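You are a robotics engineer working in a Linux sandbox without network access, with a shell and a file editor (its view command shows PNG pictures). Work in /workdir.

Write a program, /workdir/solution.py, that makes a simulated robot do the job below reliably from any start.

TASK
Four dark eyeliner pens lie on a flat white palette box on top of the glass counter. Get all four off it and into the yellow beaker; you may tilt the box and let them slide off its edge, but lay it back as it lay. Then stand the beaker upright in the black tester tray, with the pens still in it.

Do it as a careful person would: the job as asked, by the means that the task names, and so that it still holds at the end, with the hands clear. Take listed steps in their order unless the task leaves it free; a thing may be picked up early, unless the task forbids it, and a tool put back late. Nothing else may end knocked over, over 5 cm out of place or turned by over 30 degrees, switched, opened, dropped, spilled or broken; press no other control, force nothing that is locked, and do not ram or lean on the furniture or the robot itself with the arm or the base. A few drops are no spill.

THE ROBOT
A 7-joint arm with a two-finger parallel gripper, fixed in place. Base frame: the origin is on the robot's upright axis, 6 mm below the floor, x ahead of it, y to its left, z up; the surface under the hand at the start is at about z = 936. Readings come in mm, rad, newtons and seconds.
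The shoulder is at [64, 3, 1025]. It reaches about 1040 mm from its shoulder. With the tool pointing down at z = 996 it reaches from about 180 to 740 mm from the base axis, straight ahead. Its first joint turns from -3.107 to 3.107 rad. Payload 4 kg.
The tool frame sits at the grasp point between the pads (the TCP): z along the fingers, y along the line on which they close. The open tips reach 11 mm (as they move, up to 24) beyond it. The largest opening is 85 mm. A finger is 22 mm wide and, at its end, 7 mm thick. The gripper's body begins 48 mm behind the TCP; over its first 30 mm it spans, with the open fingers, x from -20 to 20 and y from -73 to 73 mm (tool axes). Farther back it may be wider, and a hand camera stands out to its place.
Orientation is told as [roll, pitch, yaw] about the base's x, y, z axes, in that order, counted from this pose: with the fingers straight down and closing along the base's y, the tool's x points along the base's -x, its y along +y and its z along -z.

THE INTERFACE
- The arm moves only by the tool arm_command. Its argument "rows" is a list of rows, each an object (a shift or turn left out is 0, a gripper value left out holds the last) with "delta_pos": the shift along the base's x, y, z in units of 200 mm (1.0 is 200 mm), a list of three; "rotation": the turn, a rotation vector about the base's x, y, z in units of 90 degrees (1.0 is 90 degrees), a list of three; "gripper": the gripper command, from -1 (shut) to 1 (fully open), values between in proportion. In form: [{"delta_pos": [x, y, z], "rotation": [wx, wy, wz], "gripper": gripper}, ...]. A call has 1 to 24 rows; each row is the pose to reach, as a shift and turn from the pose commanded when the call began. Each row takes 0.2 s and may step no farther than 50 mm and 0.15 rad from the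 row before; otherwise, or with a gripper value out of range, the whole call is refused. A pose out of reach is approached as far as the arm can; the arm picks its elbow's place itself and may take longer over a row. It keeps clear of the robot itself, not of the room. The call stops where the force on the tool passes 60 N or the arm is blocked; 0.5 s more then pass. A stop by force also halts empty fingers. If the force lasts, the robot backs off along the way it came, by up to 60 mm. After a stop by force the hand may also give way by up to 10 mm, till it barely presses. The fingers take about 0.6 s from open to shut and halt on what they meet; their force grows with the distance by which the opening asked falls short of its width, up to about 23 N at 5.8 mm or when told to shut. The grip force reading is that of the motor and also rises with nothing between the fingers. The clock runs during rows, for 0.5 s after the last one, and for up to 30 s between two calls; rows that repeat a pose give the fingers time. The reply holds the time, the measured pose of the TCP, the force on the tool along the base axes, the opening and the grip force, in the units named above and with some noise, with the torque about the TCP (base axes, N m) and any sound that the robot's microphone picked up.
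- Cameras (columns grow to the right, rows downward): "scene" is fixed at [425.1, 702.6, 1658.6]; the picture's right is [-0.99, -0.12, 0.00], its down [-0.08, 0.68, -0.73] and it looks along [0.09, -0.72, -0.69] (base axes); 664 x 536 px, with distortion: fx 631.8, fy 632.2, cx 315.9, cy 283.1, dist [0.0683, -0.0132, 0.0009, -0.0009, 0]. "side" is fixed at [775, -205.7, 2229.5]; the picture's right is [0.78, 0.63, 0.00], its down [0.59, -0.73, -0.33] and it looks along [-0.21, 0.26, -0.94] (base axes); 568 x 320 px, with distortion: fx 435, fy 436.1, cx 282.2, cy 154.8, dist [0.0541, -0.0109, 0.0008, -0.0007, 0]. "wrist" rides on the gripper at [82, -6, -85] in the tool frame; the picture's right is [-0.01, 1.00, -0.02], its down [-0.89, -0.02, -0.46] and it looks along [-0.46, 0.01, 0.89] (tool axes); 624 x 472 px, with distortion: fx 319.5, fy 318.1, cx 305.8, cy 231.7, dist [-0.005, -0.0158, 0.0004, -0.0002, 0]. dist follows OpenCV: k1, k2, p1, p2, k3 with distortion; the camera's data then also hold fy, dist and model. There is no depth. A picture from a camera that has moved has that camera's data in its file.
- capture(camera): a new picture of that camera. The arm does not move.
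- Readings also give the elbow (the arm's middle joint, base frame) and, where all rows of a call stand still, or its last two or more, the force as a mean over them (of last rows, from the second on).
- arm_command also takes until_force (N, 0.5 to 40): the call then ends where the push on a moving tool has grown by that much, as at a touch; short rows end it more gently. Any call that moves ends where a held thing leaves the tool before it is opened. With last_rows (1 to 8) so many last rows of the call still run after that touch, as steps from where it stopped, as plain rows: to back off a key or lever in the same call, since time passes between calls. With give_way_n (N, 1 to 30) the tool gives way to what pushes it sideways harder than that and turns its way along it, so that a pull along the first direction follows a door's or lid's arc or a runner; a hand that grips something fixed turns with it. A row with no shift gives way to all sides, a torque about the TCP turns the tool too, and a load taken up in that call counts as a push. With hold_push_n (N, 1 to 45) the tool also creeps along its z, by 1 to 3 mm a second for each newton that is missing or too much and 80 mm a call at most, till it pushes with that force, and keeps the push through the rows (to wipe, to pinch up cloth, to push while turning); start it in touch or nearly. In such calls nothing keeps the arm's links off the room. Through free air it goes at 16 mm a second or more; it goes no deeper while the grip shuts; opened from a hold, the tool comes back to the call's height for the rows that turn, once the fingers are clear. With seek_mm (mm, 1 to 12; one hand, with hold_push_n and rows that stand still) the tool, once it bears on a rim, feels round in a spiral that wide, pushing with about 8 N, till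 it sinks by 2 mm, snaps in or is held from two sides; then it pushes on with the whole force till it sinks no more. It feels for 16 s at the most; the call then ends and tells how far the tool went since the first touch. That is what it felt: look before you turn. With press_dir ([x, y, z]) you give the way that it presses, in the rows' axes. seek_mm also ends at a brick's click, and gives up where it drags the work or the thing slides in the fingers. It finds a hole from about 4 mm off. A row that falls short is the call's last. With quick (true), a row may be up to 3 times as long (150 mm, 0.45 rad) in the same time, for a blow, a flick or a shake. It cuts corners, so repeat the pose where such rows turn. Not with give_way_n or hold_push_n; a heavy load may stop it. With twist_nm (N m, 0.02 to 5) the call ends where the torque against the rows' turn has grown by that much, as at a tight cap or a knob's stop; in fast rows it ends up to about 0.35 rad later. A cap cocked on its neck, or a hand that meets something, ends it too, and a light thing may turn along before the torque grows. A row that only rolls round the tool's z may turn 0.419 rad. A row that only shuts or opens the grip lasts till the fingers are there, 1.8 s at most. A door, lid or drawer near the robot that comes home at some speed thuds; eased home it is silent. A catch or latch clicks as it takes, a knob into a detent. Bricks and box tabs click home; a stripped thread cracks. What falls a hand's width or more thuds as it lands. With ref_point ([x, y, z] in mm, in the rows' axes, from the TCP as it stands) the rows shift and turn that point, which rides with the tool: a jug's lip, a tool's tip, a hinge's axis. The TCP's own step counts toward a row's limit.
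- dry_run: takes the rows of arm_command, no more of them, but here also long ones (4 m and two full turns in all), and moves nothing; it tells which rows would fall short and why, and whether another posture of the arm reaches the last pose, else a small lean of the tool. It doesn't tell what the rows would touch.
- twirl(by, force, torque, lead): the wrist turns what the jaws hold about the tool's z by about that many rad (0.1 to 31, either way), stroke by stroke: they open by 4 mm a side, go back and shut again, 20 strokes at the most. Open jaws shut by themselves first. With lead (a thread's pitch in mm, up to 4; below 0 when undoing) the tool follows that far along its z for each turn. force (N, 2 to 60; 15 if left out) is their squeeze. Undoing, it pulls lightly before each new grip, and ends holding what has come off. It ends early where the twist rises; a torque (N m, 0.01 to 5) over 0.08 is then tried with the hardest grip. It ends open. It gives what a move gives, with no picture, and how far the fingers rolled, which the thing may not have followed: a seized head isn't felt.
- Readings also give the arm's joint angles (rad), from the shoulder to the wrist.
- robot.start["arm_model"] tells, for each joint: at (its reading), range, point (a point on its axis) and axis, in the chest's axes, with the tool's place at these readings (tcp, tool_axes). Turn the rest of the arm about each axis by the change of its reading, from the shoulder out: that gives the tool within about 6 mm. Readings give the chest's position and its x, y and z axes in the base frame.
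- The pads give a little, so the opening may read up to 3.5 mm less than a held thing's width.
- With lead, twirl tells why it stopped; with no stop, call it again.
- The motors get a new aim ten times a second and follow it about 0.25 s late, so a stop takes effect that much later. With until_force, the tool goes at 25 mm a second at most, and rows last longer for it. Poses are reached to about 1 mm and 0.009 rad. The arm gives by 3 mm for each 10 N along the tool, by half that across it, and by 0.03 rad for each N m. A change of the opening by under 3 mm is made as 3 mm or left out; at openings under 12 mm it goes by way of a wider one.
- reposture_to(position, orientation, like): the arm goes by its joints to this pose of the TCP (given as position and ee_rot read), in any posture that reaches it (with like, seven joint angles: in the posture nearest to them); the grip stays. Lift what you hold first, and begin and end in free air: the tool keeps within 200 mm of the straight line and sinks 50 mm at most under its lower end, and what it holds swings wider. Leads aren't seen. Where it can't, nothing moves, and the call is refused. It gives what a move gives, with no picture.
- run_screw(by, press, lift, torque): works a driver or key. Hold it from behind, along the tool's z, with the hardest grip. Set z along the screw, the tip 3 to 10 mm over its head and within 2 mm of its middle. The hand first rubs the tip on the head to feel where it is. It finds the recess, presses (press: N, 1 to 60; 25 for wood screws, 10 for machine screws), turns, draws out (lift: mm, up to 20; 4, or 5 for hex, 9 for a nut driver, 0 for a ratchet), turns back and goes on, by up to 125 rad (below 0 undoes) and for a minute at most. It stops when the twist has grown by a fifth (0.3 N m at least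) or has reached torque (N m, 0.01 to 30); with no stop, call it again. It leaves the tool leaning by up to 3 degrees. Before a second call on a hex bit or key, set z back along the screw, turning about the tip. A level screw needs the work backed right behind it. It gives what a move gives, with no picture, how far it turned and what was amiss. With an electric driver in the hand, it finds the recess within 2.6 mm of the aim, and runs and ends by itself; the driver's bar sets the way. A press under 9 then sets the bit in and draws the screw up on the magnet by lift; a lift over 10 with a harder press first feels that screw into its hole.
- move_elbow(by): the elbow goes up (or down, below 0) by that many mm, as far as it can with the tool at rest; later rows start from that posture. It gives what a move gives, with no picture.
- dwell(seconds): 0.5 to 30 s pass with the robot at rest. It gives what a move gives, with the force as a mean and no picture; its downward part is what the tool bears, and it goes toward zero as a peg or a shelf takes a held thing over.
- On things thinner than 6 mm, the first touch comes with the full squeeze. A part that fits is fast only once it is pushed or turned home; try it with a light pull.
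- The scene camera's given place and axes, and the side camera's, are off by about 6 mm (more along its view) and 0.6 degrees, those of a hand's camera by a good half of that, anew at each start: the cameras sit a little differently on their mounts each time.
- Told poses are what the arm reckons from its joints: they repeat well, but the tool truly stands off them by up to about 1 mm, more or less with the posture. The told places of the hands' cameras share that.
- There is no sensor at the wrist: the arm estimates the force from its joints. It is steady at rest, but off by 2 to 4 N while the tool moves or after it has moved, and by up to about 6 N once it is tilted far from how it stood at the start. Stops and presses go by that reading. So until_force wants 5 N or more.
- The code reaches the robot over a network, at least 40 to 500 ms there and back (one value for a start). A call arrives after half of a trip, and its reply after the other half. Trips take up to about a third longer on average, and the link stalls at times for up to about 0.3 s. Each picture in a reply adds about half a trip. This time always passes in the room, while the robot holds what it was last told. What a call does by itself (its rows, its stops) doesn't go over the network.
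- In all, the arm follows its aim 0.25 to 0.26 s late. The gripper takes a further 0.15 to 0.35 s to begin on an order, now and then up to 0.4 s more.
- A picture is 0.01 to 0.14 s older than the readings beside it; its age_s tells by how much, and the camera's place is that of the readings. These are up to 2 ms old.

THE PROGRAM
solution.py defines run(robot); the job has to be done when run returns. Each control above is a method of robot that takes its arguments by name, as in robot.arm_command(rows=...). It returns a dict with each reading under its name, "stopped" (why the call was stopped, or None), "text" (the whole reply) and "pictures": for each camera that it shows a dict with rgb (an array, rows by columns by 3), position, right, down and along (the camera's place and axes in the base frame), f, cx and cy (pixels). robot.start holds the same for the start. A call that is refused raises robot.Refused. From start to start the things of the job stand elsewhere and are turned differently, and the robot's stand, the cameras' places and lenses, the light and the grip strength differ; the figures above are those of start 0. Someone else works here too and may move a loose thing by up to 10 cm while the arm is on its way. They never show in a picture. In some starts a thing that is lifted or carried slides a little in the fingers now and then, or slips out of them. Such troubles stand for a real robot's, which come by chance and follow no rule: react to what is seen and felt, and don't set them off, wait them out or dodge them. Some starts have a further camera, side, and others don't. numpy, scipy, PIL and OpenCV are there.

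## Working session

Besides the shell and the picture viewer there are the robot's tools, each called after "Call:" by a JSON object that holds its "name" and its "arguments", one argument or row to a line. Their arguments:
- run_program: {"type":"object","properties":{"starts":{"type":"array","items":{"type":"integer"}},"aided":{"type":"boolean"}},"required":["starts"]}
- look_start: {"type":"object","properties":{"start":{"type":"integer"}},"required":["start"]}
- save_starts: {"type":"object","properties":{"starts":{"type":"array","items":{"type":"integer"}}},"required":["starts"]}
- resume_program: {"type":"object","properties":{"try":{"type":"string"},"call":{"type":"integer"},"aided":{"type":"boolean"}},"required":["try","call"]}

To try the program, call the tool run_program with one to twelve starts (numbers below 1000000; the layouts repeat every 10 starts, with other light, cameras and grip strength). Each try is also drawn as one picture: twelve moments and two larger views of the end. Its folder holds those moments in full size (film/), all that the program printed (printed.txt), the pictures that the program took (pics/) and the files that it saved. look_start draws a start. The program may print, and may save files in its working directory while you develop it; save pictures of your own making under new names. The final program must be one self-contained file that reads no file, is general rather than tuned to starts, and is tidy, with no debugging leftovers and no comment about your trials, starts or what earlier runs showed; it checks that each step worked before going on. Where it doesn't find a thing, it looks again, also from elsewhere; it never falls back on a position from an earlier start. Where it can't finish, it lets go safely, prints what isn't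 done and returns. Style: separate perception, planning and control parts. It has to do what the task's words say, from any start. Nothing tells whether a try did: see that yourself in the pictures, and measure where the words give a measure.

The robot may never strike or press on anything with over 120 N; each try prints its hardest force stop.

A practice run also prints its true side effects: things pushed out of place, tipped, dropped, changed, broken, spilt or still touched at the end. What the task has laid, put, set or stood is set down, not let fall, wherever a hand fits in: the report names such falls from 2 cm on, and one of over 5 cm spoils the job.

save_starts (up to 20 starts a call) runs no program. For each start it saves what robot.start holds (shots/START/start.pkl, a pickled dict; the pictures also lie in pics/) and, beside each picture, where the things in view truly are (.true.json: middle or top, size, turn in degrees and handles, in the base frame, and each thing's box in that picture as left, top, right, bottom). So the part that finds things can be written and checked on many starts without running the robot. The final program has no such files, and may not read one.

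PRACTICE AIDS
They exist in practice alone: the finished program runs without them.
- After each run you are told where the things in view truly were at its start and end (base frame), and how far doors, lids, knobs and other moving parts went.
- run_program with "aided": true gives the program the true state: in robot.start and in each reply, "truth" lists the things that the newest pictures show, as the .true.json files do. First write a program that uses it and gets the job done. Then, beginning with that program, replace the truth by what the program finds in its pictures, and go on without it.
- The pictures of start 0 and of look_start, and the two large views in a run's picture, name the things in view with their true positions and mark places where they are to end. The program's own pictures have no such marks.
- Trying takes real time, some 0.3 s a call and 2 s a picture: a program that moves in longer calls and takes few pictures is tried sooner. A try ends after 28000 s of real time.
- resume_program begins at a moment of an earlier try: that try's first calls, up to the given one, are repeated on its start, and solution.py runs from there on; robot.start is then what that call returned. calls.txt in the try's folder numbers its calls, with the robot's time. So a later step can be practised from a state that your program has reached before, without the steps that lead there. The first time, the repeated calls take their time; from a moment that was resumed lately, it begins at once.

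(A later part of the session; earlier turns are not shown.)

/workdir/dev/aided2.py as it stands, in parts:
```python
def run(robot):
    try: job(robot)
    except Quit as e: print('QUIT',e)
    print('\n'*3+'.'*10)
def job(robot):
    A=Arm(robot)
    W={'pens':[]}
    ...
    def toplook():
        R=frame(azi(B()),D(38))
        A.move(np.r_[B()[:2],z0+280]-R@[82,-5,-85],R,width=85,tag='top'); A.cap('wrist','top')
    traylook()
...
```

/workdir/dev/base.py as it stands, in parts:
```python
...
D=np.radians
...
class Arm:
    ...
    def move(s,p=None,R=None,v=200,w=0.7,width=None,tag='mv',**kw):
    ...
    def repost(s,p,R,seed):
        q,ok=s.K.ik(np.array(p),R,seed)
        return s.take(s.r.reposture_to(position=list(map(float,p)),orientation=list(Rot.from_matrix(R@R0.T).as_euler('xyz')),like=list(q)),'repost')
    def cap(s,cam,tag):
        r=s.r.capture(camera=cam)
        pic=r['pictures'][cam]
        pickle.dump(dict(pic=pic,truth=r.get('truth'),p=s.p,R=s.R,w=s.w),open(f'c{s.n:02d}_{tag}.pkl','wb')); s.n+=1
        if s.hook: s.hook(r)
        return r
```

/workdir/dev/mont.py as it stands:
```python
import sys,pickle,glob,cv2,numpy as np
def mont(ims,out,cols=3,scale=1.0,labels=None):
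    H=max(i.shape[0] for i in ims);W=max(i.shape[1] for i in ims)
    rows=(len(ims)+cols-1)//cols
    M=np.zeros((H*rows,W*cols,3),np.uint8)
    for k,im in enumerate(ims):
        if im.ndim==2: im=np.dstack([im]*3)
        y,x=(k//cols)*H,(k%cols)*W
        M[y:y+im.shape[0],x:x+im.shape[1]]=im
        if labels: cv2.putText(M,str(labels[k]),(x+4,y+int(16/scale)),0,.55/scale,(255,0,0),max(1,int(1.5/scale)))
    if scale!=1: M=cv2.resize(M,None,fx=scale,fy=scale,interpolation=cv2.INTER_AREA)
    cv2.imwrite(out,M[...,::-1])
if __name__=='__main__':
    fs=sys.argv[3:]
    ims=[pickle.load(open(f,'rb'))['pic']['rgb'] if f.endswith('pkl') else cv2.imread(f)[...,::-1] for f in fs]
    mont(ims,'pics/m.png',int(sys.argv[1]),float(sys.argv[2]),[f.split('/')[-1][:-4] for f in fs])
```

Call:
{"name": "run_program", "arguments": {
  "starts": [1,2,9],
  "aided": true
}}

```text
start 1: the program ran to its end; ended at 179 s after 109 calls; force stops 0; side effects: none; picture: runs/003_start1/film.png
truly, at the start (base frame, mm): eyeliner middle [450.0, 137.0, 949.0], turned -139.0 degrees; staff beaker middle [700.0, 325.0, 973.0], turned 165.0 degrees; eyeliner middle [477.0, 160.0, 948.0], turned -139.0 degrees; eyeliner middle [504.0, 184.0, 948.0], turned -139.0 degrees; eyeliner middle [531.0, 207.0, 947.0], turned -139.0 degrees; tester tray top [651.0, 27.0, 929.0], turned -133.0 degrees; eyeshadow palette box middle [490.0, 172.0, 934.0], turned -139.0 degrees
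truly, at the end (base frame, mm): eyeliner middle [663.0, 7.0, 991.0], turned 103.0 degrees; staff beaker middle [651.0, 27.0, 976.0], turned 143.0 degrees; eyeliner middle [652.0, 39.0, 987.0], turned 129.0 degrees; eyeliner middle [673.0, 18.0, 992.0], turned 94.0 degrees; eyeliner middle [656.0, 27.0, 986.0], turned 173.0 degrees; tester tray top [651.0, 27.0, 929.0], turned -133.0 degrees; black tester tray middle [651.0, 27.0, 939.0], turned -133.0 degrees; emery board middle [760.0, -38.0, 926.0], turned -126.0 degrees; emery board middle [755.0, -64.0, 928.0], turned -112.0 degrees; eyeshadow palette box middle [588.0, 104.0, 895.0], turned -139.0 degrees; emery board middle [774.0, -55.0, 926.0], turned -129.0 degrees; emery board middle [776.0, -71.0, 928.0], turned -114.0 degrees; emery board middle [788.0, -56.0, 930.0], turned -139.0 degrees; emery board middle [789.0, -70.0, 926.0], turned -132.0 degrees; emery board middle [793.0, -86.0, 932.0], turned -109.0 degrees; emery board middle [793.0, -84.0, 928.0], turned -117.0 degrees
truly, parts that move: price gun trigger turns from 0 (shut) to 16 (open) degrees: -0 at the start, -0 to -0 on the way, -0 at the end; brush drawer slides from 0 (shut) to 304 (open) mm: 0 at the start, 0 to 0 on the way, 0 at the end
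.32]
  pen [705.0, 326.0, 984.0] -162.0 29 tool [6.23 0.28 7.71]
mv t 163.2 [ 696.2  322.3 1023.9] q [ 1.27  1.08  1.52  1.87 -2.28  1.    1.51] F [-2.3, 0.6, -6.3] w 74.8 30.1  {}
  MOVED staff beaker [701.0, 324.0, 973.0] [701.0, 325.0, 1016.0] 166.0 2 [-4.83 -0.21  8.33]
  pen [713.0, 316.0, 1031.0] 124.0 11 tool [11.6  13.2   7.97]
  pen [696.0, 336.0, 1027.0] 154.0 27 tool [  5.32 -12.31   4.16]
  pen [724.0, 325.0, 1031.0] 117.0 11 tool [17.46 10.16 20.55]
  pen [705.0, 326.0, 1026.0] -162.0 29 tool [5.93 0.68 7.74]
  pen [724.0, 325.0, 1032.0] 117.0 11 tool [18.37 10.16 20.13]
  pen [713.0, 315.0, 1031.0] 124.0 11 tool [11.41 14.1   7.56]
  pen [696.0, 335.0, 1027.0] 154.0 27 tool [  5.14 -11.42   3.75]
  pen [724.0, 324.0, 1032.0] 117.0 11 tool [18.18 11.05 19.72]
mv t 167.2 [ 646.7   26.5 1024.5] q [ 1.02  0.99  1.68  2.27 -2.26  1.16  1.72] F [-1.8, 1.8, -6.4] w 74.8 30.1  {}
  MOVED staff beaker [701.0, 324.0, 1016.0] [652.0, 27.0, 1016.0] 142.0 2 [-5.44 -0.32  8.42]
  pen [663.0, 7.0, 1031.0] 98.0 13 tool [12.42 20.14 11.32]
  pen [653.0, 39.0, 1027.0] 128.0 28 tool [  5.18 -12.24   5.07]
  pen [672.0, 17.0, 1032.0] 93.0 11 tool [17.34 10.51 19.38]
  pen [656.0, 26.0, 1026.0] 173.0 30 tool [5.3  0.87 7.76]
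setdown t 170.6 [646.7  26.5 985.1] q [ 0.97  1.08  1.59  2.31 -2.39  1.23  1.77] F [-1.8, 0.7, -5.6] w 74.8 30.2 stopped in row 12: the force on the tool changed by as much as was asked; the commanded po {}
  MOVED staff beaker [652.0, 27.0, 1016.0] [651.0, 27.0, 977.0] 142.0 0 [-5.5  -0.37  7.35]
  pen [663.0, 7.0, 992.0] 102.0 15 tool [12.76 20.15 11.17]
  pen [652.0, 39.0, 988.0] 128.0 29 tool [  5.13 -12.27   3.98]
  pen [672.0, 17.0, 992.0] 94.0 13 tool [16.79 10.5  19.64]
  pen [656.0, 26.0, 987.0] 173.0 31 tool [5.66 0.87 7.59]
grip t 172.2 [647.   26.6 985.3] q [ 0.97  1.08  1.59  2.31 -2.39  1.23  1.77] F [-1.4, 0.7, -2.7] w 85.2 0.0  {}
  pen [663.0, 7.0, 991.0] 103.0 15 tool [11.55 20.23 11.41]
  pen [652.0, 39.0, 987.0] 129.0 29 tool [  3.92 -12.19   4.21]
  pen [673.0, 18.0, 992.0] 94.0 13 tool [16.92  9.63 20.39]
  pen [656.0, 27.0, 986.0] 173.0 31 tool [ 4.46 -0.05  7.86]
mv t 174.4 [ 565.    23.5 1023.3] q [ 1.11  0.91  1.82  2.51 -2.19  1.27  1.87] F [-1.5, 1.6, -3.8] w 85.2 0.2  {}
mv t 176.7 [ 565.4   23.5 1122.6] q [ 1.34  0.76  2.12  2.31 -1.83  1.08  1.6 ] F [-2.7, 0.8, -2.5] w 85.2 0.0  {}
top t 179.0 [ 639.    21.2 1087.4] q [ 0.99  0.77  1.78  1.72 -1.28  1.2   0.96] F [-2.6, -0.1, -2.6] w 85.2 0.1  {}



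..........

start 2: the program ran to its end; ended at 200 s after 111 calls; force stops 0; side effects: none; picture: runs/003_start2/film.png
truly, at the start (base frame, mm): eyeliner middle [394.0, 262.0, 947.0], turned -128.0 degrees; staff beaker middle [662.0, 408.0, 970.0], turned -71.0 degrees; eyeliner middle [417.0, 290.0, 946.0], turned -128.0 degrees; eyeliner middle [439.0, 319.0, 946.0], turned -128.0 degrees; eyeliner middle [461.0, 347.0, 945.0], turned -128.0 degrees; tester tray top [591.0, 207.0, 927.0], turned -117.0 degrees; eyeshadow palette box middle [423.0, 308.0, 932.0], turned -128.0 degrees; price gun trigger middle [422.0, 524.0, 942.0], turned to -0.0 degrees (shut 0.0, open 16.0); price gun middle [401.0, 561.0, 981.0], turned -61.0 degrees; eyeshadow palette box middle [531.0, 261.0, 894.0], turned -128.0 degrees; black tester tray middle [591.0, 207.0, 936.0], turned -117.0 degrees
truly, at the end (base frame, mm): eyeliner middle [605.0, 197.0, 984.0], turned 126.0 degrees; staff beaker middle [591.0, 207.0, 974.0], turned -86.0 degrees; eyeliner middle [585.0, 223.0, 982.0], turned 101.0 degrees; eyeliner middle [609.0, 210.0, 984.0], turned 109.0 degrees; eyeliner middle [597.0, 217.0, 983.0], turned 151.0 degrees; tester tray top [591.0, 207.0, 927.0], turned -117.0 degrees; black tester tray middle [591.0, 207.0, 936.0], turned -117.0 degrees; eyeshadow palette box middle [531.0, 261.0, 894.0], turned -128.0 degrees; emery board middle [716.0, 150.0, 924.0], turned -117.0 degrees; emery board middle [728.0, 128.0, 927.0], turned -101.0 degrees; emery board middle [745.0, 141.0, 924.0], turned -118.0 degrees; emery board middle [749.0, 125.0, 927.0], turned -103.0 degrees; emery board middle [759.0, 142.0, 929.0], turned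 -128.0 degrees; eyeshadow palette box middle [423.0, 308.0, 932.0], turned -128.0 degrees; emery board middle [762.0, 128.0, 924.0], turned -120.0 degrees; emery board middle [769.0, 114.0, 931.0], turned -98.0 degrees
truly, parts that move: price gun trigger turns from 0 (shut) to 16 (open) degrees: -0 at the start, -0 to -0 on the way, -0 at the end; brush drawer slides from 0 (shut) to 304 (open) mm: 0 at the start, 0 to 0 on the way, 0 at the end
 139.0 18 tool [ 3.69 12.9  11.82]
  pen [662.0, 413.0, 979.0] 164.0 24 tool [ 3.31 -6.79 13.37]
mv t 182.1 [ 654.8  399.6 1023.5] q [ 0.24  0.62 -0.52  1.82 -0.46 -0.45  0.66] F [-2.2, -0.2, -4.8] w 73.5 22.0  {}
  MOVED staff beaker [658.0, 402.0, 970.0] [658.0, 402.0, 1012.0] -74.0 0 [-8.75 -0.23  8.47]
  pen [673.0, 396.0, 1022.0] 138.0 18 tool [ 4.14 13.14 12.52]
  pen [649.0, 416.0, 1020.0] 114.0 26 tool [ -1.32 -16.85   5.4 ]
  pen [675.0, 409.0, 1022.0] 123.0 18 tool [ 7.9   3.47 20.59]
  pen [662.0, 413.0, 1021.0] 164.0 24 tool [ 3.41 -7.11 13.25]
  pen [672.0, 396.0, 1022.0] 138.0 18 tool [ 3.79 12.58 11.76]
  pen [662.0, 413.0, 1020.0] 164.0 24 tool [ 2.5  -7.11 13.67]
mv t 185.9 [ 586.6  206.3 1022.9] q [-0.15  0.39 -0.65  2.29 -0.29 -0.65  0.41] F [-1.2, 0.3, -3.8] w 73.5 22.0  {}
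  MOVED staff beaker [658.0, 402.0, 1012.0] [590.0, 208.0, 1011.0] -86.0 0 [-9.19 -0.29  8.46]
  pen [605.0, 198.0, 1022.0] 125.0 18 tool [ 5.16 14.49 13.1 ]
  pen [584.0, 224.0, 1020.0] 101.0 26 tool [ -0.95 -17.41   4.96]
  pen [608.0, 211.0, 1021.0] 109.0 18 tool [ 7.42  3.51 20.4 ]
  pen [597.0, 218.0, 1020.0] 151.0 24 tool [ 3.25 -7.04 13.9 ]
  pen [605.0, 197.0, 1022.0] 126.0 18 tool [ 5.   15.42 12.77]
  pen [585.0, 223.0, 1020.0] 101.0 26 tool [ -0.71 -16.11   5.47]
  pen [609.0, 210.0, 1022.0] 109.0 18 tool [ 8.56  4.81 20.49]
  pen [597.0, 217.0, 1020.0] 151.0 24 tool [ 3.1  -6.11 13.57]
setdown t 189.5 [587.5 205.5 985.3] q [-0.11  0.51 -0.62  2.34 -0.26 -0.81  0.41] F [-1.6, -0.5, -1.1] w 73.5 22.4 stopped in row 12: the force on the tool changed by as much as was asked; the commanded po {}
  MOVED staff beaker [591.0, 207.0, 1011.0] [591.0, 207.0, 974.0] -86.0 0 [-8.68 -0.13  8.18]
  pen [606.0, 197.0, 984.0] 126.0 18 tool [ 4.7  14.67 13.38]
  pen [585.0, 223.0, 982.0] 101.0 26 tool [ -1.28 -17.21   5.06]
  pen [609.0, 210.0, 984.0] 109.0 18 tool [ 7.86  3.66 20.22]
  pen [597.0, 217.0, 983.0] 151.0 24 tool [ 3.37 -7.24 12.81]
grip t 191.6 [587.6 205.5 985.5] q [-0.1   0.5  -0.62  2.33 -0.27 -0.8   0.42] F [-1.1, 0.2, -0.1] w 85.1 0.0  {}
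  pen [605.0, 197.0, 984.0] 126.0 18 tool [ 4.16 14.28 12.49]
mv t 194.0 [ 511.6  175.9 1023.7] q [-0.24  0.24 -0.7   2.52 -0.2  -0.71  0.26] F [-0.6, -0.1, 0.6] w 85.1 0.1  {}
mv t 196.0 [ 511.   175.8 1123.5] q [-0.25 -0.12 -0.54  2.31  0.49 -0.22 -0.49] F [-1.8, 0.2, -0.4] w 85.1 0.1  {}
top t 199.0 [ 582.3  197.9 1084.9] q [ 0.48  0.17  0.15  1.76 -0.09  0.55  0.09] F [-2.5, 0.6, -0.5] w 85.1 0.0  {}



..........

start 9: the program ran to its end; ended at 198 s after 109 calls; force stops 0; side effects: none; picture: runs/003_start9/film.png
truly, at the start (base frame, mm): eyeliner middle [463.0, 142.0, 949.0], turned -137.0 degrees; staff beaker middle [815.0, 227.0, 969.0], turned 65.0 degrees; eyeliner middle [491.0, 168.0, 948.0], turned -137.0 degrees; eyeliner middle [519.0, 195.0, 948.0], turned -137.0 degrees; eyeliner middle [547.0, 221.0, 947.0], turned -137.0 degrees; tester tray top [682.0, 67.0, 928.0], turned -104.0 degrees; eyeshadow palette box middle [501.0, 186.0, 933.0], turned -137.0 degrees; eyeshadow palette box middle [597.0, 127.0, 895.0], turned -137.0 degrees; black tester tray middle [682.0, 67.0, 938.0], turned -104.0 degrees
truly, at the end (base frame, mm): eyeliner middle [680.0, 45.0, 990.0], turned 98.0 degrees; staff beaker middle [682.0, 67.0, 972.0], turned 55.0 degrees; eyeliner middle [684.0, 81.0, 987.0], turned 106.0 degrees; eyeliner middle [690.0, 55.0, 990.0], turned 99.0 degrees; eyeliner middle [694.0, 71.0, 988.0], turned 128.0 degrees; tester tray top [682.0, 67.0, 928.0], turned -104.0 degrees; black tester tray middle [682.0, 67.0, 938.0], turned -104.0 degrees; emery board middle [777.0, -6.0, 925.0], turned -123.0 degrees; emery board middle [773.0, -31.0, 927.0], turned -109.0 degrees; eyeshadow palette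 box middle [597.0, 127.0, 895.0], turned -137.0 degrees; emery board middle [791.0, -22.0, 925.0], turned -126.0 degrees; emery board middle [805.0, -23.0, 929.0], turned -136.0 degrees; emery board middle [794.0, -38.0, 927.0], turned -111.0 degrees; emery board middle [807.0, -37.0, 925.0], turned -129.0 degrees; emery board middle [811.0, -51.0, 932.0], turned -106.0 degrees; emery board middle [824.0, -35.0, 929.0], turned -139.0 degrees
truly, parts that move: price gun trigger turns from 0 (shut) to 16 (open) degrees: -0 at the start, -0 to -0 on the way, -0 at the end; brush drawer slides from 0 (shut) to 304 (open) mm: 0 at the start, 0 to 0 on the way, 0 at the end
7 -14.35   5.51]
  pen [834.0, 223.0, 987.0] 112.0 10 tool [14.74  9.91 17.49]
  pen [825.0, 234.0, 985.0] 138.0 21 tool [10.64 -3.22 13.41]
mv t 180.3 [ 810.1  226.1 1023. ] q [ 1.    1.22  1.58  1.62 -2.27  0.99  1.27] F [-0.1, -0.7, -1.7] w 68.4 43.8  {}
  MOVED staff beaker [814.0, 228.0, 969.0] [814.0, 228.0, 1011.0] 66.0 2 [-9.06 -0.7   8.96]
  pen [824.0, 214.0, 1029.0] 113.0 9 tool [ 9.58 15.6   6.36]
  pen [813.0, 242.0, 1026.0] 117.0 24 tool [  5.85 -14.38   5.4 ]
  pen [834.0, 223.0, 1029.0] 112.0 10 tool [14.73  9.87 17.39]
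  pen [825.0, 234.0, 1027.0] 138.0 21 tool [10.63 -3.26 13.3 ]
  pen [824.0, 214.0, 1028.0] 113.0 9 tool [ 8.67 15.6   6.79]
mv t 184.4 [ 677.4   67.1 1022.6] q [ 1.03  1.12  1.72  2.17 -2.28  1.23  1.56] F [1.4, 1.1, -0.2] w 68.4 44.2  {}
  MOVED staff beaker [814.0, 228.0, 1011.0] [682.0, 68.0, 1011.0] 55.0 2 [-8.55 -0.41  9.12]
  pen [677.0, 45.0, 1028.0] 99.0 4 tool [ 3.76 21.94 -4.73]
  pen [684.0, 82.0, 1026.0] 106.0 24 tool [  6.5  -14.13   5.93]
  pen [690.0, 49.0, 1029.0] 97.0 8 tool [10.29 19.32  6.96]
  pen [693.0, 72.0, 1027.0] 128.0 21 tool [10.74 -3.24 12.68]
  pen [676.0, 45.0, 1029.0] 98.0 5 tool [ 4.25 21.83 -6.05]
  pen [687.0, 52.0, 1029.0] 97.0 6 tool [ 9.16 16.02  4.53]
  pen [694.0, 72.0, 1027.0] 128.0 21 tool [11.16 -3.14 13.58]
setdown t 188.2 [678.   66.  984.6] q [ 1.    1.2   1.64  2.21 -2.39  1.26  1.61] F [-0.3, -0.1, 0.7] w 68.4 43.9 stopped in row 12: the force on the tool changed by as much as was asked; the commanded po {}
  MOVED staff beaker [682.0, 68.0, 1011.0] [682.0, 67.0, 973.0] 55.0 1 [-8.78 -0.61  8.61]
  pen [680.0, 45.0, 990.0] 98.0 1 tool [ 4.75 21.11 -2.44]
  pen [684.0, 81.0, 988.0] 106.0 25 tool [  6.3  -14.28   5.37]
  pen [689.0, 54.0, 990.0] 98.0 1 tool [ 8.96 13.1   6.51]
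  pen [694.0, 71.0, 989.0] 128.0 22 tool [10.95 -3.29 13.03]
grip t 190.0 [678.1  66.2 984.6] q [ 1.    1.2   1.64  2.21 -2.39  1.26  1.61] F [0.1, 0.0, 0.9] w 85.2 0.1  {}
  pen [684.0, 81.0, 987.0] 106.0 26 tool [  5.33 -14.09   5.7 ]
  pen [690.0, 55.0, 990.0] 99.0 0 tool [ 9.37 12.4   7.4 ]
  pen [694.0, 71.0, 988.0] 128.0 23 tool [ 9.98 -3.1  13.35]
mv t 192.4 [ 596.7   58.  1022.9] q [ 1.11  1.05  1.83  2.41 -2.21  1.34  1.72] F [0.7, 1.0, 2.3] w 85.2 0.0  {}
mv t 195.0 [ 596.9   58.6 1121.9] q [ 1.25  0.89  2.08  2.23 -1.89  1.22  1.51] F [-0.1, -0.1, 0.5] w 85.2 0.0  {}
top t 197.3 [ 669.8   60.1 1087. ] q [ 0.95  0.89  1.82  1.61 -1.4   1.33  0.94] F [-1.2, -0.3, 0.3] w 85.2 0.1  {}



..........
```

```bash
cd /workdir; cat > dev/summ.py <<'E'
import sys,re
for d in sys.argv[1:]:
    print('==',d)
    import os
    L=open(d+('/log.txt' if os.path.exists(d+'/log.txt') else '/printed.txt')).read().split('\n')
    out=''
    for i,l in enumerate(L):
        k=l.split(' ')[0]
        if l.startswith('touch dz'): out+='\n dz'+l.split()[-1]
        if k in('lift','carry','above','insert') and L[i+1].startswith('  pen'):
            m=max([x for x in L[i+1:i+4] if x.startswith('  pen')],key=lambda x:float(x.split(',')[2].split(']')[0]))
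            out+=f" {k[:2]}:{m.split(']')[1].split()[1]}"+re.sub(r'\.\d*','',m.split('tool')[1]).replace('  ',' ')
        if k=='insert' and 'stopped' in l: out+=' STOP z'+l.split(']')[0].split()[-1]
        if 'LOST' in l or 'QUIT' in l or 'heard' in l or 'reach' in l or 'Trace' in l: out+='\n !! '+l[:20]+' ... '+l[-150:]
        if 'MOVED' in l and not L[i-1].startswith(('mv','setd','grip')): out+='\n !! '+L[i-1][:16]+l[:100]
    print(out)
E
python3 dev/summ.py runs/003*; grep -h '^top' runs/003_start1/printed.txt | cut -c1-100;  python3 dev/mont.py 5 0.55 $(for s in 1 2 9; do ls runs/003_start$s/*top.pkl | tail -5; done)
```

```text
== runs/003_start1

 dz-0.98] li:90 [32 0 41] ca:8 [31 -0 42] ab:8 [32 0 42] in:8 [31 -0 42]
 dz-1.68] li:90 [32 0 42] ca:8 [32 0 42 ] ab:8 [32 0 42 ] in:8 [32 -0 42]
 dz-1.28] li:90 [31 0 42] ca:8 [31 -0 42] ab:8 [32 -0 42 ] in:8 [31 -0 42]
 dz-1.78] li:90 [31 0 40] ca:8 [31 0 42] ab:8 [31 0 42] in:8 [31 0 40]
== runs/003_start2

 dz-0.68] li:90 [27 0 40] ca:8 [28 -0 40] ab:8 [28 -0 40] in:8 [27 0 40]
 dz-0.38] li:90 [28 -0 40] ca:7 [27 -0 39] ab:8 [27 0 39] in:8 [27 -0 40]
 dz-0.28] li:90 [26 0 39] ca:8 [26 0 39] ab:8 [26 0 39] in:8 [26 0 38]
 dz-0.88] li:90 [27 -0 39] ca:8 [27 0 39] ab:8 [27 0 39] in:8 [28 0 40]
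== runs/003_start9

 dz-0.68] li:90 [30 -0 41] ca:8 [30  0 41 ] ab:8 [30  0 41 ] in:8 [30 -0 41]
 dz-1.38] li:90 [31 0 41] ca:8 [31 0 42] ab:8 [31 0 42] in:8 [31 0 41]
 dz-0.68] li:90 [31 -0 42] ca:8 [31 0 42] ab:8 [31 0 42] in:8 [31 0 41]
 dz-1.28] li:90 [31 -0 42] ca:8 [30 0 42] ab:8 [31 0 41] in:8 [31 0 41]
top t 12.6 [ 691.4  314.  1086.8] q [ 0.47  0.51  0.01  1.25 -0.01  0.71  0.01] F [-1.2, 1.0, -1.6] 
top t 47.1 [ 691.9  314.2 1085.3] q [ 0.6   0.52  0.25  1.26 -0.22  0.72  0.16] F [-1.1, 1.2, -1.7] 
top t 81.2 [ 691.4  315.3 1086.4] q [ 0.83  0.56  0.66  1.26 -0.57  0.8   0.38] F [-1.8, 0.7, -1.1] 
top t 113.9 [ 691.2  314.8 1087.1] q [ 1.02  0.68  1.11  1.27 -0.95  0.95  0.59] F [-0.7, -0.3, -0.7
top t 147.0 [ 691.   314.7 1085.9] q [ 1.12  0.93  1.62  1.28 -1.4   1.27  0.74] F [-2.8, 1.0, -1.3]
top t 152.2 [ 691.6  314.  1086.2] q [ 1.11  0.93  1.62  1.27 -1.4   1.29  0.73] F [-3.0, -1.0, -2.2
top t 179.0 [ 639.    21.2 1087.4] q [ 0.99  0.77  1.78  1.72 -1.28  1.2   0.96] F [-2.6, -0.1, -2.6
```

View /workdir/pics/m.png

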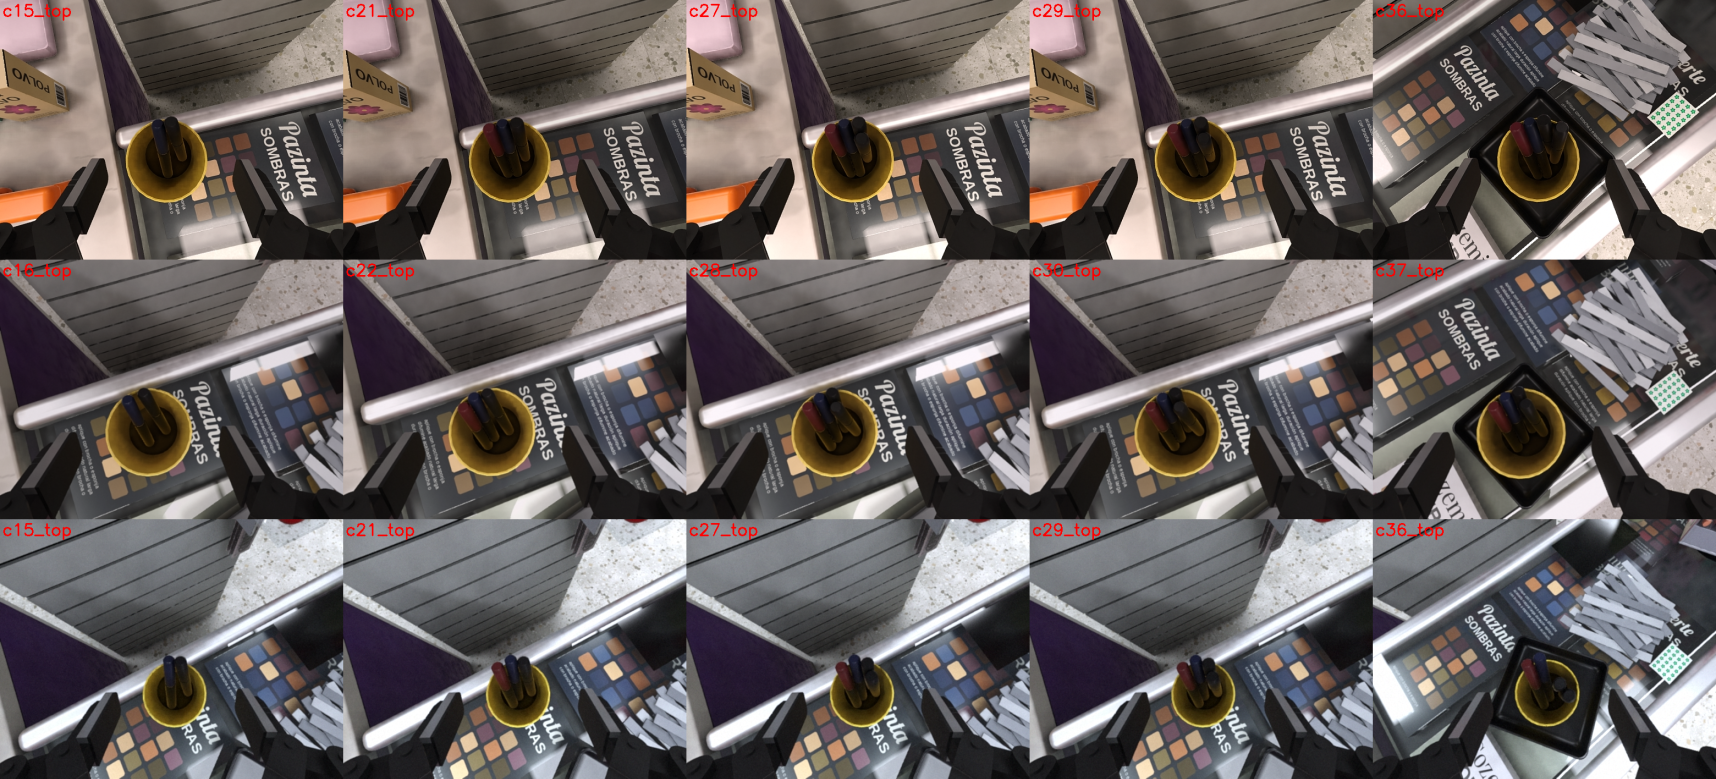

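```bash
cd /workdir; python3 - <<'E'
s=open('dev/aided2.py').read()
s=s.replace("""    print('\\n'*3+'.'*10)\n""","")
s="""_LOG=open('log.txt','w')
import builtins
def print(*a): builtins.print(*a,file=_LOG,flush=True)
"""+s
s=s.replace("""        A.move(np.r_[B()[:2],z0+280]-R@[82,-5,-85],R,width=85,tag='top'); A.cap('wrist','top')""",
"""        p=np.r_[B()[:2],z0+290]-R@[82,-5,-85]
        A.move(p,R,width=85,tag='top')
        if abs(A.q[2])>0.3: A.repost(p,R,[azi(B()),.5,0,1.3,0,.7,0])
        A.cap('wrist','top')""")
s=s.replace("D(65)","D(55)")
open('dev/aided2.py','w').write(s)
E
cat dev/base.py dev/aided2.py > solution.py
```

```text
(no output)
```

Call:
{"name": "run_program", "arguments": {
  "starts": [0,3,4,5,6,7,8,11,12,19],
  "aided": true
}}

```text
start 0: the program ran to its end; ended at 206 s after 113 calls; force stops 0; side effects: none; picture: runs/004_start0/film.png
truly, at the start (base frame, mm): eyeliner middle [424.0, 133.0, 959.0], turned -142.0 degrees; staff beaker middle [714.0, 255.0, 983.0], turned -30.0 degrees; eyeliner middle [451.0, 154.0, 959.0], turned -142.0 degrees; eyeliner middle [477.0, 175.0, 958.0], turned -142.0 degrees; eyeliner middle [504.0, 196.0, 958.0], turned -142.0 degrees; tester tray top [609.0, 19.0, 940.0], turned -128.0 degrees; eyeshadow palette box middle [465.0, 164.0, 945.0], turned -142.0 degrees; eyeshadow palette box middle [563.0, 88.0, 907.0], turned -142.0 degrees; black tester tray middle [609.0, 19.0, 950.0], turned -128.0 degrees; price gun trigger middle [522.0, 349.0, 955.0], turned to -0.0 degrees (shut 0.0, open 16.0); price gun middle [518.0, 391.0, 994.0], turned -84.0 degrees
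truly, at the end (base frame, mm): eyeliner middle [626.0, 5.0, 1000.0], turned 102.0 degrees; staff beaker middle [610.0, 19.0, 986.0], turned -45.0 degrees; eyeliner middle [610.0, 32.0, 997.0], turned 125.0 degrees; eyeliner middle [596.0, 20.0, 999.0], turned 119.0 degrees; eyeliner middle [627.0, 28.0, 1001.0], turned 111.0 degrees; tester tray top [609.0, 19.0, 940.0], turned -128.0 degrees; black tester tray middle [609.0, 19.0, 950.0], turned -128.0 degrees; eyeshadow palette box middle [563.0, 88.0, 907.0], turned -142.0 degrees; emery board middle [718.0, -51.0, 938.0], turned -135.0 degrees; emery board middle [725.0, -84.0, 940.0], turned -114.0 degrees; emery board middle [748.0, -62.0, 938.0], turned -138.0 degrees; emery board middle [744.0, -93.0, 940.0], turned -116.0 degrees; emery board middle [757.0, -80.0, 942.0], turned -141.0 degrees; emery board middle [758.0, -94.0, 938.0], turned -134.0 degrees; eyeshadow palette box middle [465.0, 164.0, 945.0], turned -142.0 degrees; emery board middle [760.0, -108.0, 944.0], turned -111.0 degrees
truly, parts that move: price gun trigger turns from 0 (shut) to 16 (open) degrees: -0 at the start, -0 to -0 on the way, -0 at the end

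start 3: the program ran to its end; ended at 191 s after 113 calls; force stops 0; side effects: none; picture: runs/004_start3/film.png
truly, at the start (base frame, mm): eyeliner middle [367.0, 155.0, 958.0], turned -133.0 degrees; staff beaker middle [681.0, 279.0, 980.0], turned 12.0 degrees; eyeliner middle [394.0, 183.0, 958.0], turned -133.0 degrees; eyeliner middle [420.0, 212.0, 957.0], turned -133.0 degrees; eyeliner middle [446.0, 240.0, 956.0], turned -133.0 degrees; tester tray top [574.0, 83.0, 937.0], turned -115.0 degrees; eyeshadow palette box middle [402.0, 201.0, 942.0], turned -133.0 degrees; eyeshadow palette box middle [503.0, 149.0, 904.0], turned -133.0 degrees; price gun trigger middle [406.0, 445.0, 952.0], turned to -0.0 degrees (shut 0.0, open 16.0); black tester tray middle [574.0, 83.0, 947.0], turned -115.0 degrees; price gun middle [383.0, 480.0, 991.0], turned -57.0 degrees
truly, at the end (base frame, mm): eyeliner middle [591.0, 67.0, 999.0], turned 122.0 degrees; staff beaker middle [575.0, 83.0, 984.0], turned -3.0 degrees; eyeliner middle [575.0, 100.0, 997.0], turned 114.0 degrees; eyeliner middle [596.0, 79.0, 999.0], turned 114.0 degrees; eyeliner middle [584.0, 90.0, 996.0], turned 144.0 degrees; tester tray top [574.0, 83.0, 937.0], turned -115.0 degrees; black tester tray middle [574.0, 83.0, 947.0], turned -115.0 degrees; emery board middle [690.0, 27.0, 934.0], turned -120.0 degrees; emery board middle [688.0, 3.0, 936.0], turned -105.0 degrees; eyeshadow palette box middle [503.0, 149.0, 904.0], turned -133.0 degrees; emery board middle [706.0, 13.0, 934.0], turned -122.0 degrees; emery board middle [709.0, -3.0, 936.0], turned -108.0 degrees; emery board middle [719.0, 13.0, 938.0], turned -133.0 degrees; emery board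 middle [722.0, -1.0, 934.0], turned -125.0 degrees; emery board middle [726.0, -14.0, 941.0], turned -102.0 degrees; emery board middle [737.0, 2.0, 938.0], turned -135.0 degrees
truly, parts that move: price gun trigger turns from 0 (shut) to 16 (open) degrees: -0 at the start, -0 to -0 on the way, -0 at the end; brush drawer slides from 0 (shut) to 304 (open) mm: 0 at the start, 0 to 0 on the way, 0 at the end

start 4: the program ran to its end; ended at 205 s after 127 calls; force stops 0; side effects: none; picture: runs/004_start4/film.png
truly, at the start (base frame, mm): eyeliner middle [418.0, 116.0, 947.0], turned -141.0 degrees; staff beaker middle [748.0, 146.0, 968.0], turned 113.0 degrees; eyeliner middle [446.0, 139.0, 946.0], turned -141.0 degrees; eyeliner middle [474.0, 162.0, 946.0], turned -141.0 degrees; eyeliner middle [502.0, 185.0, 945.0], turned -141.0 degrees; tester tray top [618.0, 47.0, 927.0], turned -136.0 degrees; eyeshadow palette box middle [458.0, 153.0, 932.0], turned -141.0 degrees; eyeshadow palette box middle [549.0, 83.0, 893.0], turned -141.0 degrees; price gun trigger middle [520.0, 426.0, 942.0], turned to -0.0 degrees (shut 0.0, open 16.0); black tester tray middle [618.0, 47.0, 937.0], turned -136.0 degrees; price gun middle [502.0, 464.0, 981.0], turned -65.0 degrees
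truly, at the end (base frame, mm): eyeliner middle [414.0, 119.0, 947.0], turned -141.0 degrees; staff beaker middle [618.0, 48.0, 972.0], turned 111.0 degrees; eyeliner middle [602.0, 36.0, 988.0], turned -168.0 degrees; eyeliner middle [614.0, 51.0, 983.0], turned 99.0 degrees; eyeliner middle [630.0, 55.0, 985.0], turned 95.0 degrees; tester tray top [618.0, 47.0, 927.0], turned -136.0 degrees; black tester tray middle [618.0, 47.0, 937.0], turned -136.0 degrees; eyeshadow palette box middle [549.0, 83.0, 893.0], turned -141.0 degrees; emery board middle [726.0, -25.0, 924.0], turned -127.0 degrees; emery board middle [716.0, -88.0, 926.0], turned -113.0 degrees; emery board middle [736.0, -79.0, 924.0], turned -130.0 degrees; eyeshadow palette box middle [458.0, 153.0, 932.0], turned -141.0 degrees; emery board middle [749.0, -82.0, 928.0], turned -141.0 degrees; emery board middle [737.0, -96.0, 926.0], turned -116.0 degrees; emery board middle [750.0, -96.0, 924.0], turned -133.0 degrees; emery board middle [753.0, -111.0, 931.0], turned -110.0 degrees
truly, parts that move: price gun trigger turns from 0 (shut) to 16 (open) degrees: -0 at the start, -0 to -0 on the way, -0 at the end; brush drawer slides from 0 (shut) to 304 (open) mm: 0 at the start, 0 to 0 on the way, 0 at the end

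start 5: the program ran to its end; ended at 229 s after 113 calls; force stops 0; side effects: none; picture: runs/004_start5/film.png
truly, at the start (base frame, mm): eyeliner middle [420.0, 134.0, 954.0], turned -141.0 degrees; staff beaker middle [730.0, 174.0, 979.0], turned 82.0 degrees; eyeliner middle [448.0, 157.0, 953.0], turned -141.0 degrees; eyeliner middle [477.0, 180.0, 953.0], turned -141.0 degrees; eyeliner middle [509.0, 206.0, 952.0], turned -141.0 degrees; tester tray top [606.0, 35.0, 934.0], turned -126.0 degrees; eyeshadow palette box middle [458.0, 174.0, 939.0], turned -141.0 degrees; black tester tray middle [606.0, 35.0, 943.0], turned -126.0 degrees; eyeshadow palette box middle [552.0, 105.0, 901.0], turned -141.0 degrees; emery board middle [687.0, -36.0, 931.0], turned 47.0 degrees
truly, at the end (base frame, mm): eyeliner middle [616.0, 24.0, 991.0], turned 99.0 degrees; staff beaker middle [608.0, 37.0, 983.0], turned 69.0 degrees; eyeliner middle [612.0, 49.0, 989.0], turned 123.0 degrees; eyeliner middle [628.0, 27.0, 991.0], turned 90.0 degrees; eyeliner middle [610.0, 36.0, 986.0], turned -140.0 degrees; tester tray top [606.0, 35.0, 934.0], turned -126.0 degrees; black tester tray middle [606.0, 35.0, 943.0], turned -126.0 degrees; emery board middle [687.0, -36.0, 931.0], turned 47.0 degrees; eyeshadow palette box middle [552.0, 105.0, 901.0], turned -141.0 degrees; emery board middle [717.0, -46.0, 931.0], turned -125.0 degrees; emery board middle [715.0, -66.0, 933.0], turned -113.0 degrees; emery board middle [735.0, -75.0, 933.0], turned -116.0 degrees; emery board middle [747.0, -61.0, 935.0], turned -141.0 degrees; emery board middle [748.0, -75.0, 931.0], turned -133.0 degrees; emery board middle [751.0, -89.0, 938.0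], turned -110.0 degrees; eyeshadow palette box middle [458.0, 174.0, 939.0], turned -141.0 degrees
truly, parts that move: price gun trigger turns from 0 (shut) to 16 (open) degrees: -0 at the start, -0 to -0 on the way, -0 at the end; brush drawer slides from 0 (shut) to 304 (open) mm: 0 at the start, 0 to 0 on the way, 0 at the end

start 6: the program ran to its end; ended at 190 s after 113 calls; force stops 0; side effects: none; picture: runs/004_start6/film.png
truly, at the start (base frame, mm): eyeliner middle [375.0, 187.0, 953.0], turned -132.0 degrees; staff beaker middle [632.0, 305.0, 976.0], turned 37.0 degrees; eyeliner middle [401.0, 216.0, 953.0], turned -132.0 degrees; eyeliner middle [426.0, 245.0, 952.0], turned -132.0 degrees; eyeliner middle [452.0, 274.0, 952.0], turned -132.0 degrees; tester tray top [582.0, 158.0, 932.0], turned -127.0 degrees; eyeshadow palette box middle [409.0, 234.0, 937.0], turned -132.0 degrees; black tester tray middle [582.0, 158.0, 942.0], turned -127.0 degrees; nail sticker sheet middle [680.0, -62.0, 928.0], its own corners [[670.0, -27.0, 928.0], [644.0, -60.0, 928.0], [691.0, -97.0, 928.0], [717.0, -64.0, 928.0]], 100% lying open; eyeshadow palette box middle [510.0, 185.0, 899.0], turned -132.0 degrees; emery board middle [675.0, 58.0, 929.0], turned -107.0 degrees; emery board middle [698.0, 44.0, 931.0], turned -104.0 degrees
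truly, at the end (base frame, mm): eyeliner middle [601.0, 150.0, 993.0], turned 124.0 degrees; staff beaker middle [583.0, 158.0, 980.0], turned 27.0 degrees; eyeliner middle [573.0, 177.0, 993.0], turned 75.0 degrees; eyeliner middle [602.0, 164.0, 994.0], turned 125.0 degrees; eyeliner middle [588.0, 179.0, 994.0], turned 112.0 degrees; tester tray top [582.0, 158.0, 932.0], turned -127.0 degrees; black tester tray middle [582.0, 158.0, 942.0], turned -127.0 degrees; eyeshadow palette box middle [510.0, 185.0, 899.0], turned -132.0 degrees; emery board middle [675.0, 58.0, 929.0], turned -107.0 degrees; emery board middle [702.0, 82.0, 929.0], turned -107.0 degrees; emery board middle [698.0, 44.0, 931.0], turned -104.0 degrees; eyeshadow palette box middle [409.0, 234.0, 937.0], turned -132.0 degrees; emery board middle [729.0, 54.0, 934.0], turned -131.0 degrees; emery board middle [719.0, 39.0, 931.0], turned -106.0 degrees; emery board middle [732.0, 40.0, 929.0], turned -124.0 degrees; emery board middle [737.0, 27.0, 936.0], turned -101.0 degrees
truly, parts that move: price gun trigger turns from 0 (shut) to 16 (open) degrees: -0 at the start, -0 to -0 on the way, -0 at the end; brush drawer slides from 0 (shut) to 304 (open) mm: 0 at the start, 0 to 0 on the way, 0 at the end

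start 7: the program ran to its end; ended at 249 s after 125 calls; force stops 0; side effects: none; picture: runs/004_start7/film.png
truly, at the start (base frame, mm): eyeliner middle [397.0, 126.0, 958.0], turned -137.0 degrees; staff beaker middle [659.0, 226.0, 978.0], turned 28.0 degrees; eyeliner middle [422.0, 149.0, 957.0], turned -137.0 degrees; eyeliner middle [448.0, 172.0, 957.0], turned -137.0 degrees; eyeliner middle [473.0, 196.0, 956.0], turned -137.0 degrees; tester tray top [586.0, 41.0, 938.0], turned -133.0 degrees; price gun middle [444.0, 431.0, 992.0], turned -54.0 degrees; price gun trigger middle [469.0, 396.0, 953.0], turned to -0.0 degrees (shut 0.0, open 16.0); eyeshadow palette box middle [435.0, 161.0, 943.0], turned -137.0 degrees; separated polish bottle middle [319.0, 626.0, 972.0], turned -47.0 degrees; separated polish bottle middle [289.0, 660.0, 972.0], turned -47.0 degrees
truly, at the end (base frame, mm): eyeliner middle [589.0, 41.0, 998.0], turned 89.0 degrees; staff beaker middle [587.0, 41.0, 982.0], turned 12.0 degrees; eyeliner middle [591.0, 55.0, 996.0], turned 98.0 degrees; eyeliner middle [604.0, 27.0, 998.0], turned 107.0 degrees; eyeliner middle [602.0, 46.0, 997.0], turned 111.0 degrees; tester tray top [586.0, 41.0, 938.0], turned -133.0 degrees; black tester tray middle [586.0, 41.0, 948.0], turned -133.0 degrees; eyeshadow palette box middle [537.0, 93.0, 906.0], turned -137.0 degrees; emery board middle [714.0, -43.0, 935.0], turned -124.0 degrees; emery board middle [710.0, -68.0, 938.0], turned -110.0 degrees; emery board middle [729.0, -59.0, 935.0], turned -127.0 degrees; eyeshadow palette box middle [435.0, 161.0, 943.0], turned -137.0 degrees; emery board middle [743.0, -60.0, 940.0], turned -137.0 degrees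; emery board middle [731.0, -75.0, 938.0], turned -112.0 degrees; emery board middle [744.0, -74.0, 935.0], turned -130.0 degrees; emery board middle [748.0, -88.0, 943.0], turned -107.0 degrees
truly, parts that move: price gun trigger turns from 0 (shut) to 16 (open) degrees: -0 at the start, -0 to -0 on the way, -0 at the end; brush drawer slides from 0 (shut) to 304 (open) mm: 0 at the start, 0 to 0 on the way, 0 at the end

start 8: the program ran to its end; ended at 192 s after 114 calls; force stops 0; side effects: none; picture: runs/004_start8/film.png
truly, at the start (base frame, mm): eyeliner middle [445.0, 194.0, 961.0], turned -138.0 degrees; staff beaker middle [759.0, 277.0, 988.0], turned 57.0 degrees; eyeliner middle [471.0, 218.0, 961.0], turned -138.0 degrees; eyeliner middle [497.0, 242.0, 960.0], turned -138.0 degrees; eyeliner middle [524.0, 266.0, 960.0], turned -138.0 degrees; tester tray top [656.0, 87.0, 942.0], turned -109.0 degrees
truly, at the end (base frame, mm): eyeliner middle [670.0, 76.0, 1004.0], turned 103.0 degrees; staff beaker middle [658.0, 87.0, 992.0], turned 42.0 degrees; eyeliner middle [657.0, 104.0, 1002.0], turned 126.0 degrees; eyeliner middle [680.0, 85.0, 1004.0], turned 106.0 degrees; eyeliner middle [666.0, 91.0, 1002.0], turned -128.0 degrees; tester tray top [656.0, 87.0, 942.0], turned -109.0 degrees; black tester tray middle [656.0, 87.0, 952.0], turned -109.0 degrees; emery board middle [760.0, 27.0, 939.0], turned -125.0 degrees; emery board middle [756.0, 1.0, 941.0], turned -110.0 degrees; emery board middle [774.0, 11.0, 939.0], turned -127.0 degrees; eyeshadow palette box middle [584.0, 164.0, 908.0], turned -138.0 degrees; emery board middle [776.0, -6.0, 941.0], turned -113.0 degrees; emery board middle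 [788.0, 9.0, 943.0], turned -138.0 degrees; emery board middle [789.0, -5.0, 939.0], turned -130.0 degrees; emery board middle [794.0, -20.0, 946.0], turned -107.0 degrees; emery board middle [794.0, -19.0, 941.0], turned -115.0 degrees
truly, parts that move: price gun trigger turns from 0 (shut) to 16 (open) degrees: -0 at the start, -0 to -0 on the way, -0 at the end; brush drawer slides from 0 (shut) to 304 (open) mm: 0 at the start, 0 to 0 on the way, 0 at the end

start 11: the program ran to its end; ended at 215 s after 127 calls; force stops 0; side effects: none; picture: runs/004_start11/film.png
truly, at the start (base frame, mm): eyeliner middle [450.0, 137.0, 949.0], turned -139.0 degrees; staff beaker middle [700.0, 325.0, 973.0], turned 165.0 degrees; eyeliner middle [477.0, 160.0, 948.0], turned -139.0 degrees; eyeliner middle [504.0, 183.0, 948.0], turned -139.0 degrees; eyeliner middle [531.0, 207.0, 947.0], turned -139.0 degrees; tester tray top [651.0, 27.0, 929.0], turned -133.0 degrees; eyeshadow palette box middle [490.0, 172.0, 934.0], turned -139.0 degrees; black tester tray middle [651.0, 27.0, 939.0], turned -133.0 degrees; eyeshadow palette box middle [588.0, 104.0, 895.0], turned -139.0 degrees
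truly, at the end (base frame, mm): eyeliner middle [658.0, 28.0, 990.0], turned 116.0 degrees; staff beaker middle [655.0, 28.0, 976.0], turned 146.0 degrees; eyeliner middle [671.0, 23.0, 989.0], turned 92.0 degrees; eyeliner middle [651.0, 42.0, 988.0], turned 148.0 degrees; eyeliner middle [668.0, 37.0, 990.0], turned 17.0 degrees; tester tray top [651.0, 27.0, 929.0], turned -133.0 degrees; black tester tray middle [651.0, 27.0, 939.0], turned -133.0 degrees; emery board middle [760.0, -38.0, 926.0], turned -126.0 degrees; emery board middle [755.0, -64.0, 928.0], turned -112.0 degrees; eyeshadow palette box middle [588.0, 104.0, 895.0], turned -139.0 degrees; emery board middle [774.0, -55.0, 926.0], turned -129.0 degrees; emery board middle [776.0, -71.0, 928.0], turned -114.0 degrees; emery board middle [788.0, -57.0, 930.0], turned -139.0 degrees; emery board middle [789.0, -71.0, 926.0], turned -132.0 degrees; emery board middle [793.0, -86.0, 932.0], turned -109.0 degrees; emery board middle [793.0, -85.0, 928.0], turned -117.0 degrees
truly, parts that move: price gun trigger turns from 0 (shut) to 16 (open) degrees: -0 at the start, -0 to -0 on the way, -0 at the end

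start 12: the program ran to its end; ended at 206 s after 113 calls; force stops 0; side effects: none; picture: runs/004_start12/film.png
truly, at the start (base frame, mm): eyeliner middle [394.0, 262.0, 947.0], turned -128.0 degrees; staff beaker middle [662.0, 408.0, 970.0], turned -71.0 degrees; eyeliner middle [417.0, 290.0, 946.0], turned -128.0 degrees; eyeliner middle [439.0, 319.0, 946.0], turned -128.0 degrees; eyeliner middle [461.0, 347.0, 945.0], turned -128.0 degrees; tester tray top [591.0, 207.0, 927.0], turned -117.0 degrees; eyeshadow palette box middle [423.0, 308.0, 932.0], turned -128.0 degrees; eyeshadow palette box middle [531.0, 261.0, 894.0], turned -128.0 degrees; black tester tray middle [591.0, 207.0, 936.0], turned -117.0 degrees; price gun trigger middle [422.0, 524.0, 942.0], turned to -0.0 degrees (shut 0.0, open 16.0); price gun middle [401.0, 561.0, 981.0], turned -61.0 degrees; eyeshadow palette box middle [643.0, 402.0, 894.0], turned -128.0 degrees
truly, at the end (base frame, mm): eyeliner middle [614.0, 199.0, 984.0], turned 162.0 degrees; staff beaker middle [593.0, 208.0, 974.0], turned -89.0 degrees; eyeliner middle [587.0, 225.0, 983.0], turned 115.0 degrees; eyeliner middle [611.0, 213.0, 984.0], turned 106.0 degrees; eyeliner middle [598.0, 218.0, 982.0], turned -157.0 degrees; tester tray top [591.0, 207.0, 927.0], turned -117.0 degrees; black tester tray middle [591.0, 207.0, 936.0], turned -117.0 degrees; eyeshadow palette box middle [531.0, 261.0, 894.0], turned -128.0 degrees; emery board middle [716.0, 150.0, 924.0], turned -117.0 degrees; emery board middle [728.0, 128.0, 927.0], turned -101.0 degrees; emery board middle [745.0, 141.0, 924.0], turned -118.0 degrees; emery board middle [749.0, 125.0, 927.0], turned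 -103.0 degrees; emery board middle [759.0, 142.0, 929.0], turned -128.0 degrees; eyeshadow palette box middle [423.0, 308.0, 932.0], turned -128.0 degrees; emery board middle [762.0, 128.0, 924.0], turned -120.0 degrees; emery board middle [769.0, 114.0, 931.0], turned -98.0 degrees
truly, parts that move: price gun trigger turns from 0 (shut) to 16 (open) degrees: -0 at the start, -0 to -0 on the way, -0 at the end; brush drawer slides from 0 (shut) to 304 (open) mm: 0 at the start, 0 to 0 on the way, 0 at the end

start 19: the program ran to its end; ended at 185 s after 112 calls; force stops 0; side effects: none; picture: runs/004_start19/film.png
truly, at the start (base frame, mm): eyeliner middle [463.0, 142.0, 949.0], turned -137.0 degrees; staff beaker middle [815.0, 227.0, 969.0], turned 65.0 degrees; eyeliner middle [491.0, 168.0, 948.0], turned -137.0 degrees; eyeliner middle [519.0, 195.0, 948.0], turned -137.0 degrees; eyeliner middle [547.0, 221.0, 947.0], turned -137.0 degrees; tester tray top [682.0, 67.0, 928.0], turned -104.0 degrees; eyeshadow palette box middle [501.0, 186.0, 933.0], turned -137.0 degrees; eyeshadow palette box middle [597.0, 127.0, 895.0], turned -137.0 degrees; black tester tray middle [682.0, 67.0, 938.0], turned -104.0 degrees
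truly, at the end (base frame, mm): eyeliner middle [688.0, 53.0, 990.0], turned 103.0 degrees; staff beaker middle [681.0, 68.0, 972.0], turned 54.0 degrees; eyeliner middle [684.0, 81.0, 987.0], turned 105.0 degrees; eyeliner middle [700.0, 58.0, 990.0], turned 105.0 degrees; eyeliner middle [694.0, 72.0, 988.0], turned 123.0 degrees; tester tray top [682.0, 67.0, 928.0], turned -104.0 degrees; black tester tray middle [682.0, 67.0, 938.0], turned -104.0 degrees; emery board middle [777.0, -6.0, 925.0], turned -123.0 degrees; emery board middle [773.0, -31.0, 927.0], turned -109.0 degrees; eyeshadow palette box middle [597.0, 127.0, 895.0], turned -137.0 degrees; emery board middle [791.0, -22.0, 925.0], turned -126.0 degrees; emery board middle [805.0, -23.0, 929.0], turned -136.0 degrees; emery board middle [794.0, -38.0, 927.0], turned -111.0 degrees; emery board middle [807.0, -37.0, 925.0], turned -129.0 degrees; emery board middle [811.0, -51.0, 932.0], turned -106.0 degrees; emery board middle [824.0, -35.0, 929.0], turned -139.0 degrees
truly, parts that move: price gun trigger turns from 0 (shut) to 16 (open) degrees: -0 at the start, -0 to -0 on the way, -0 at the end; brush drawer slides from 0 (shut) to 304 (open) mm: 0 at the start, 0 to 0 on the way, 0 at the end
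```

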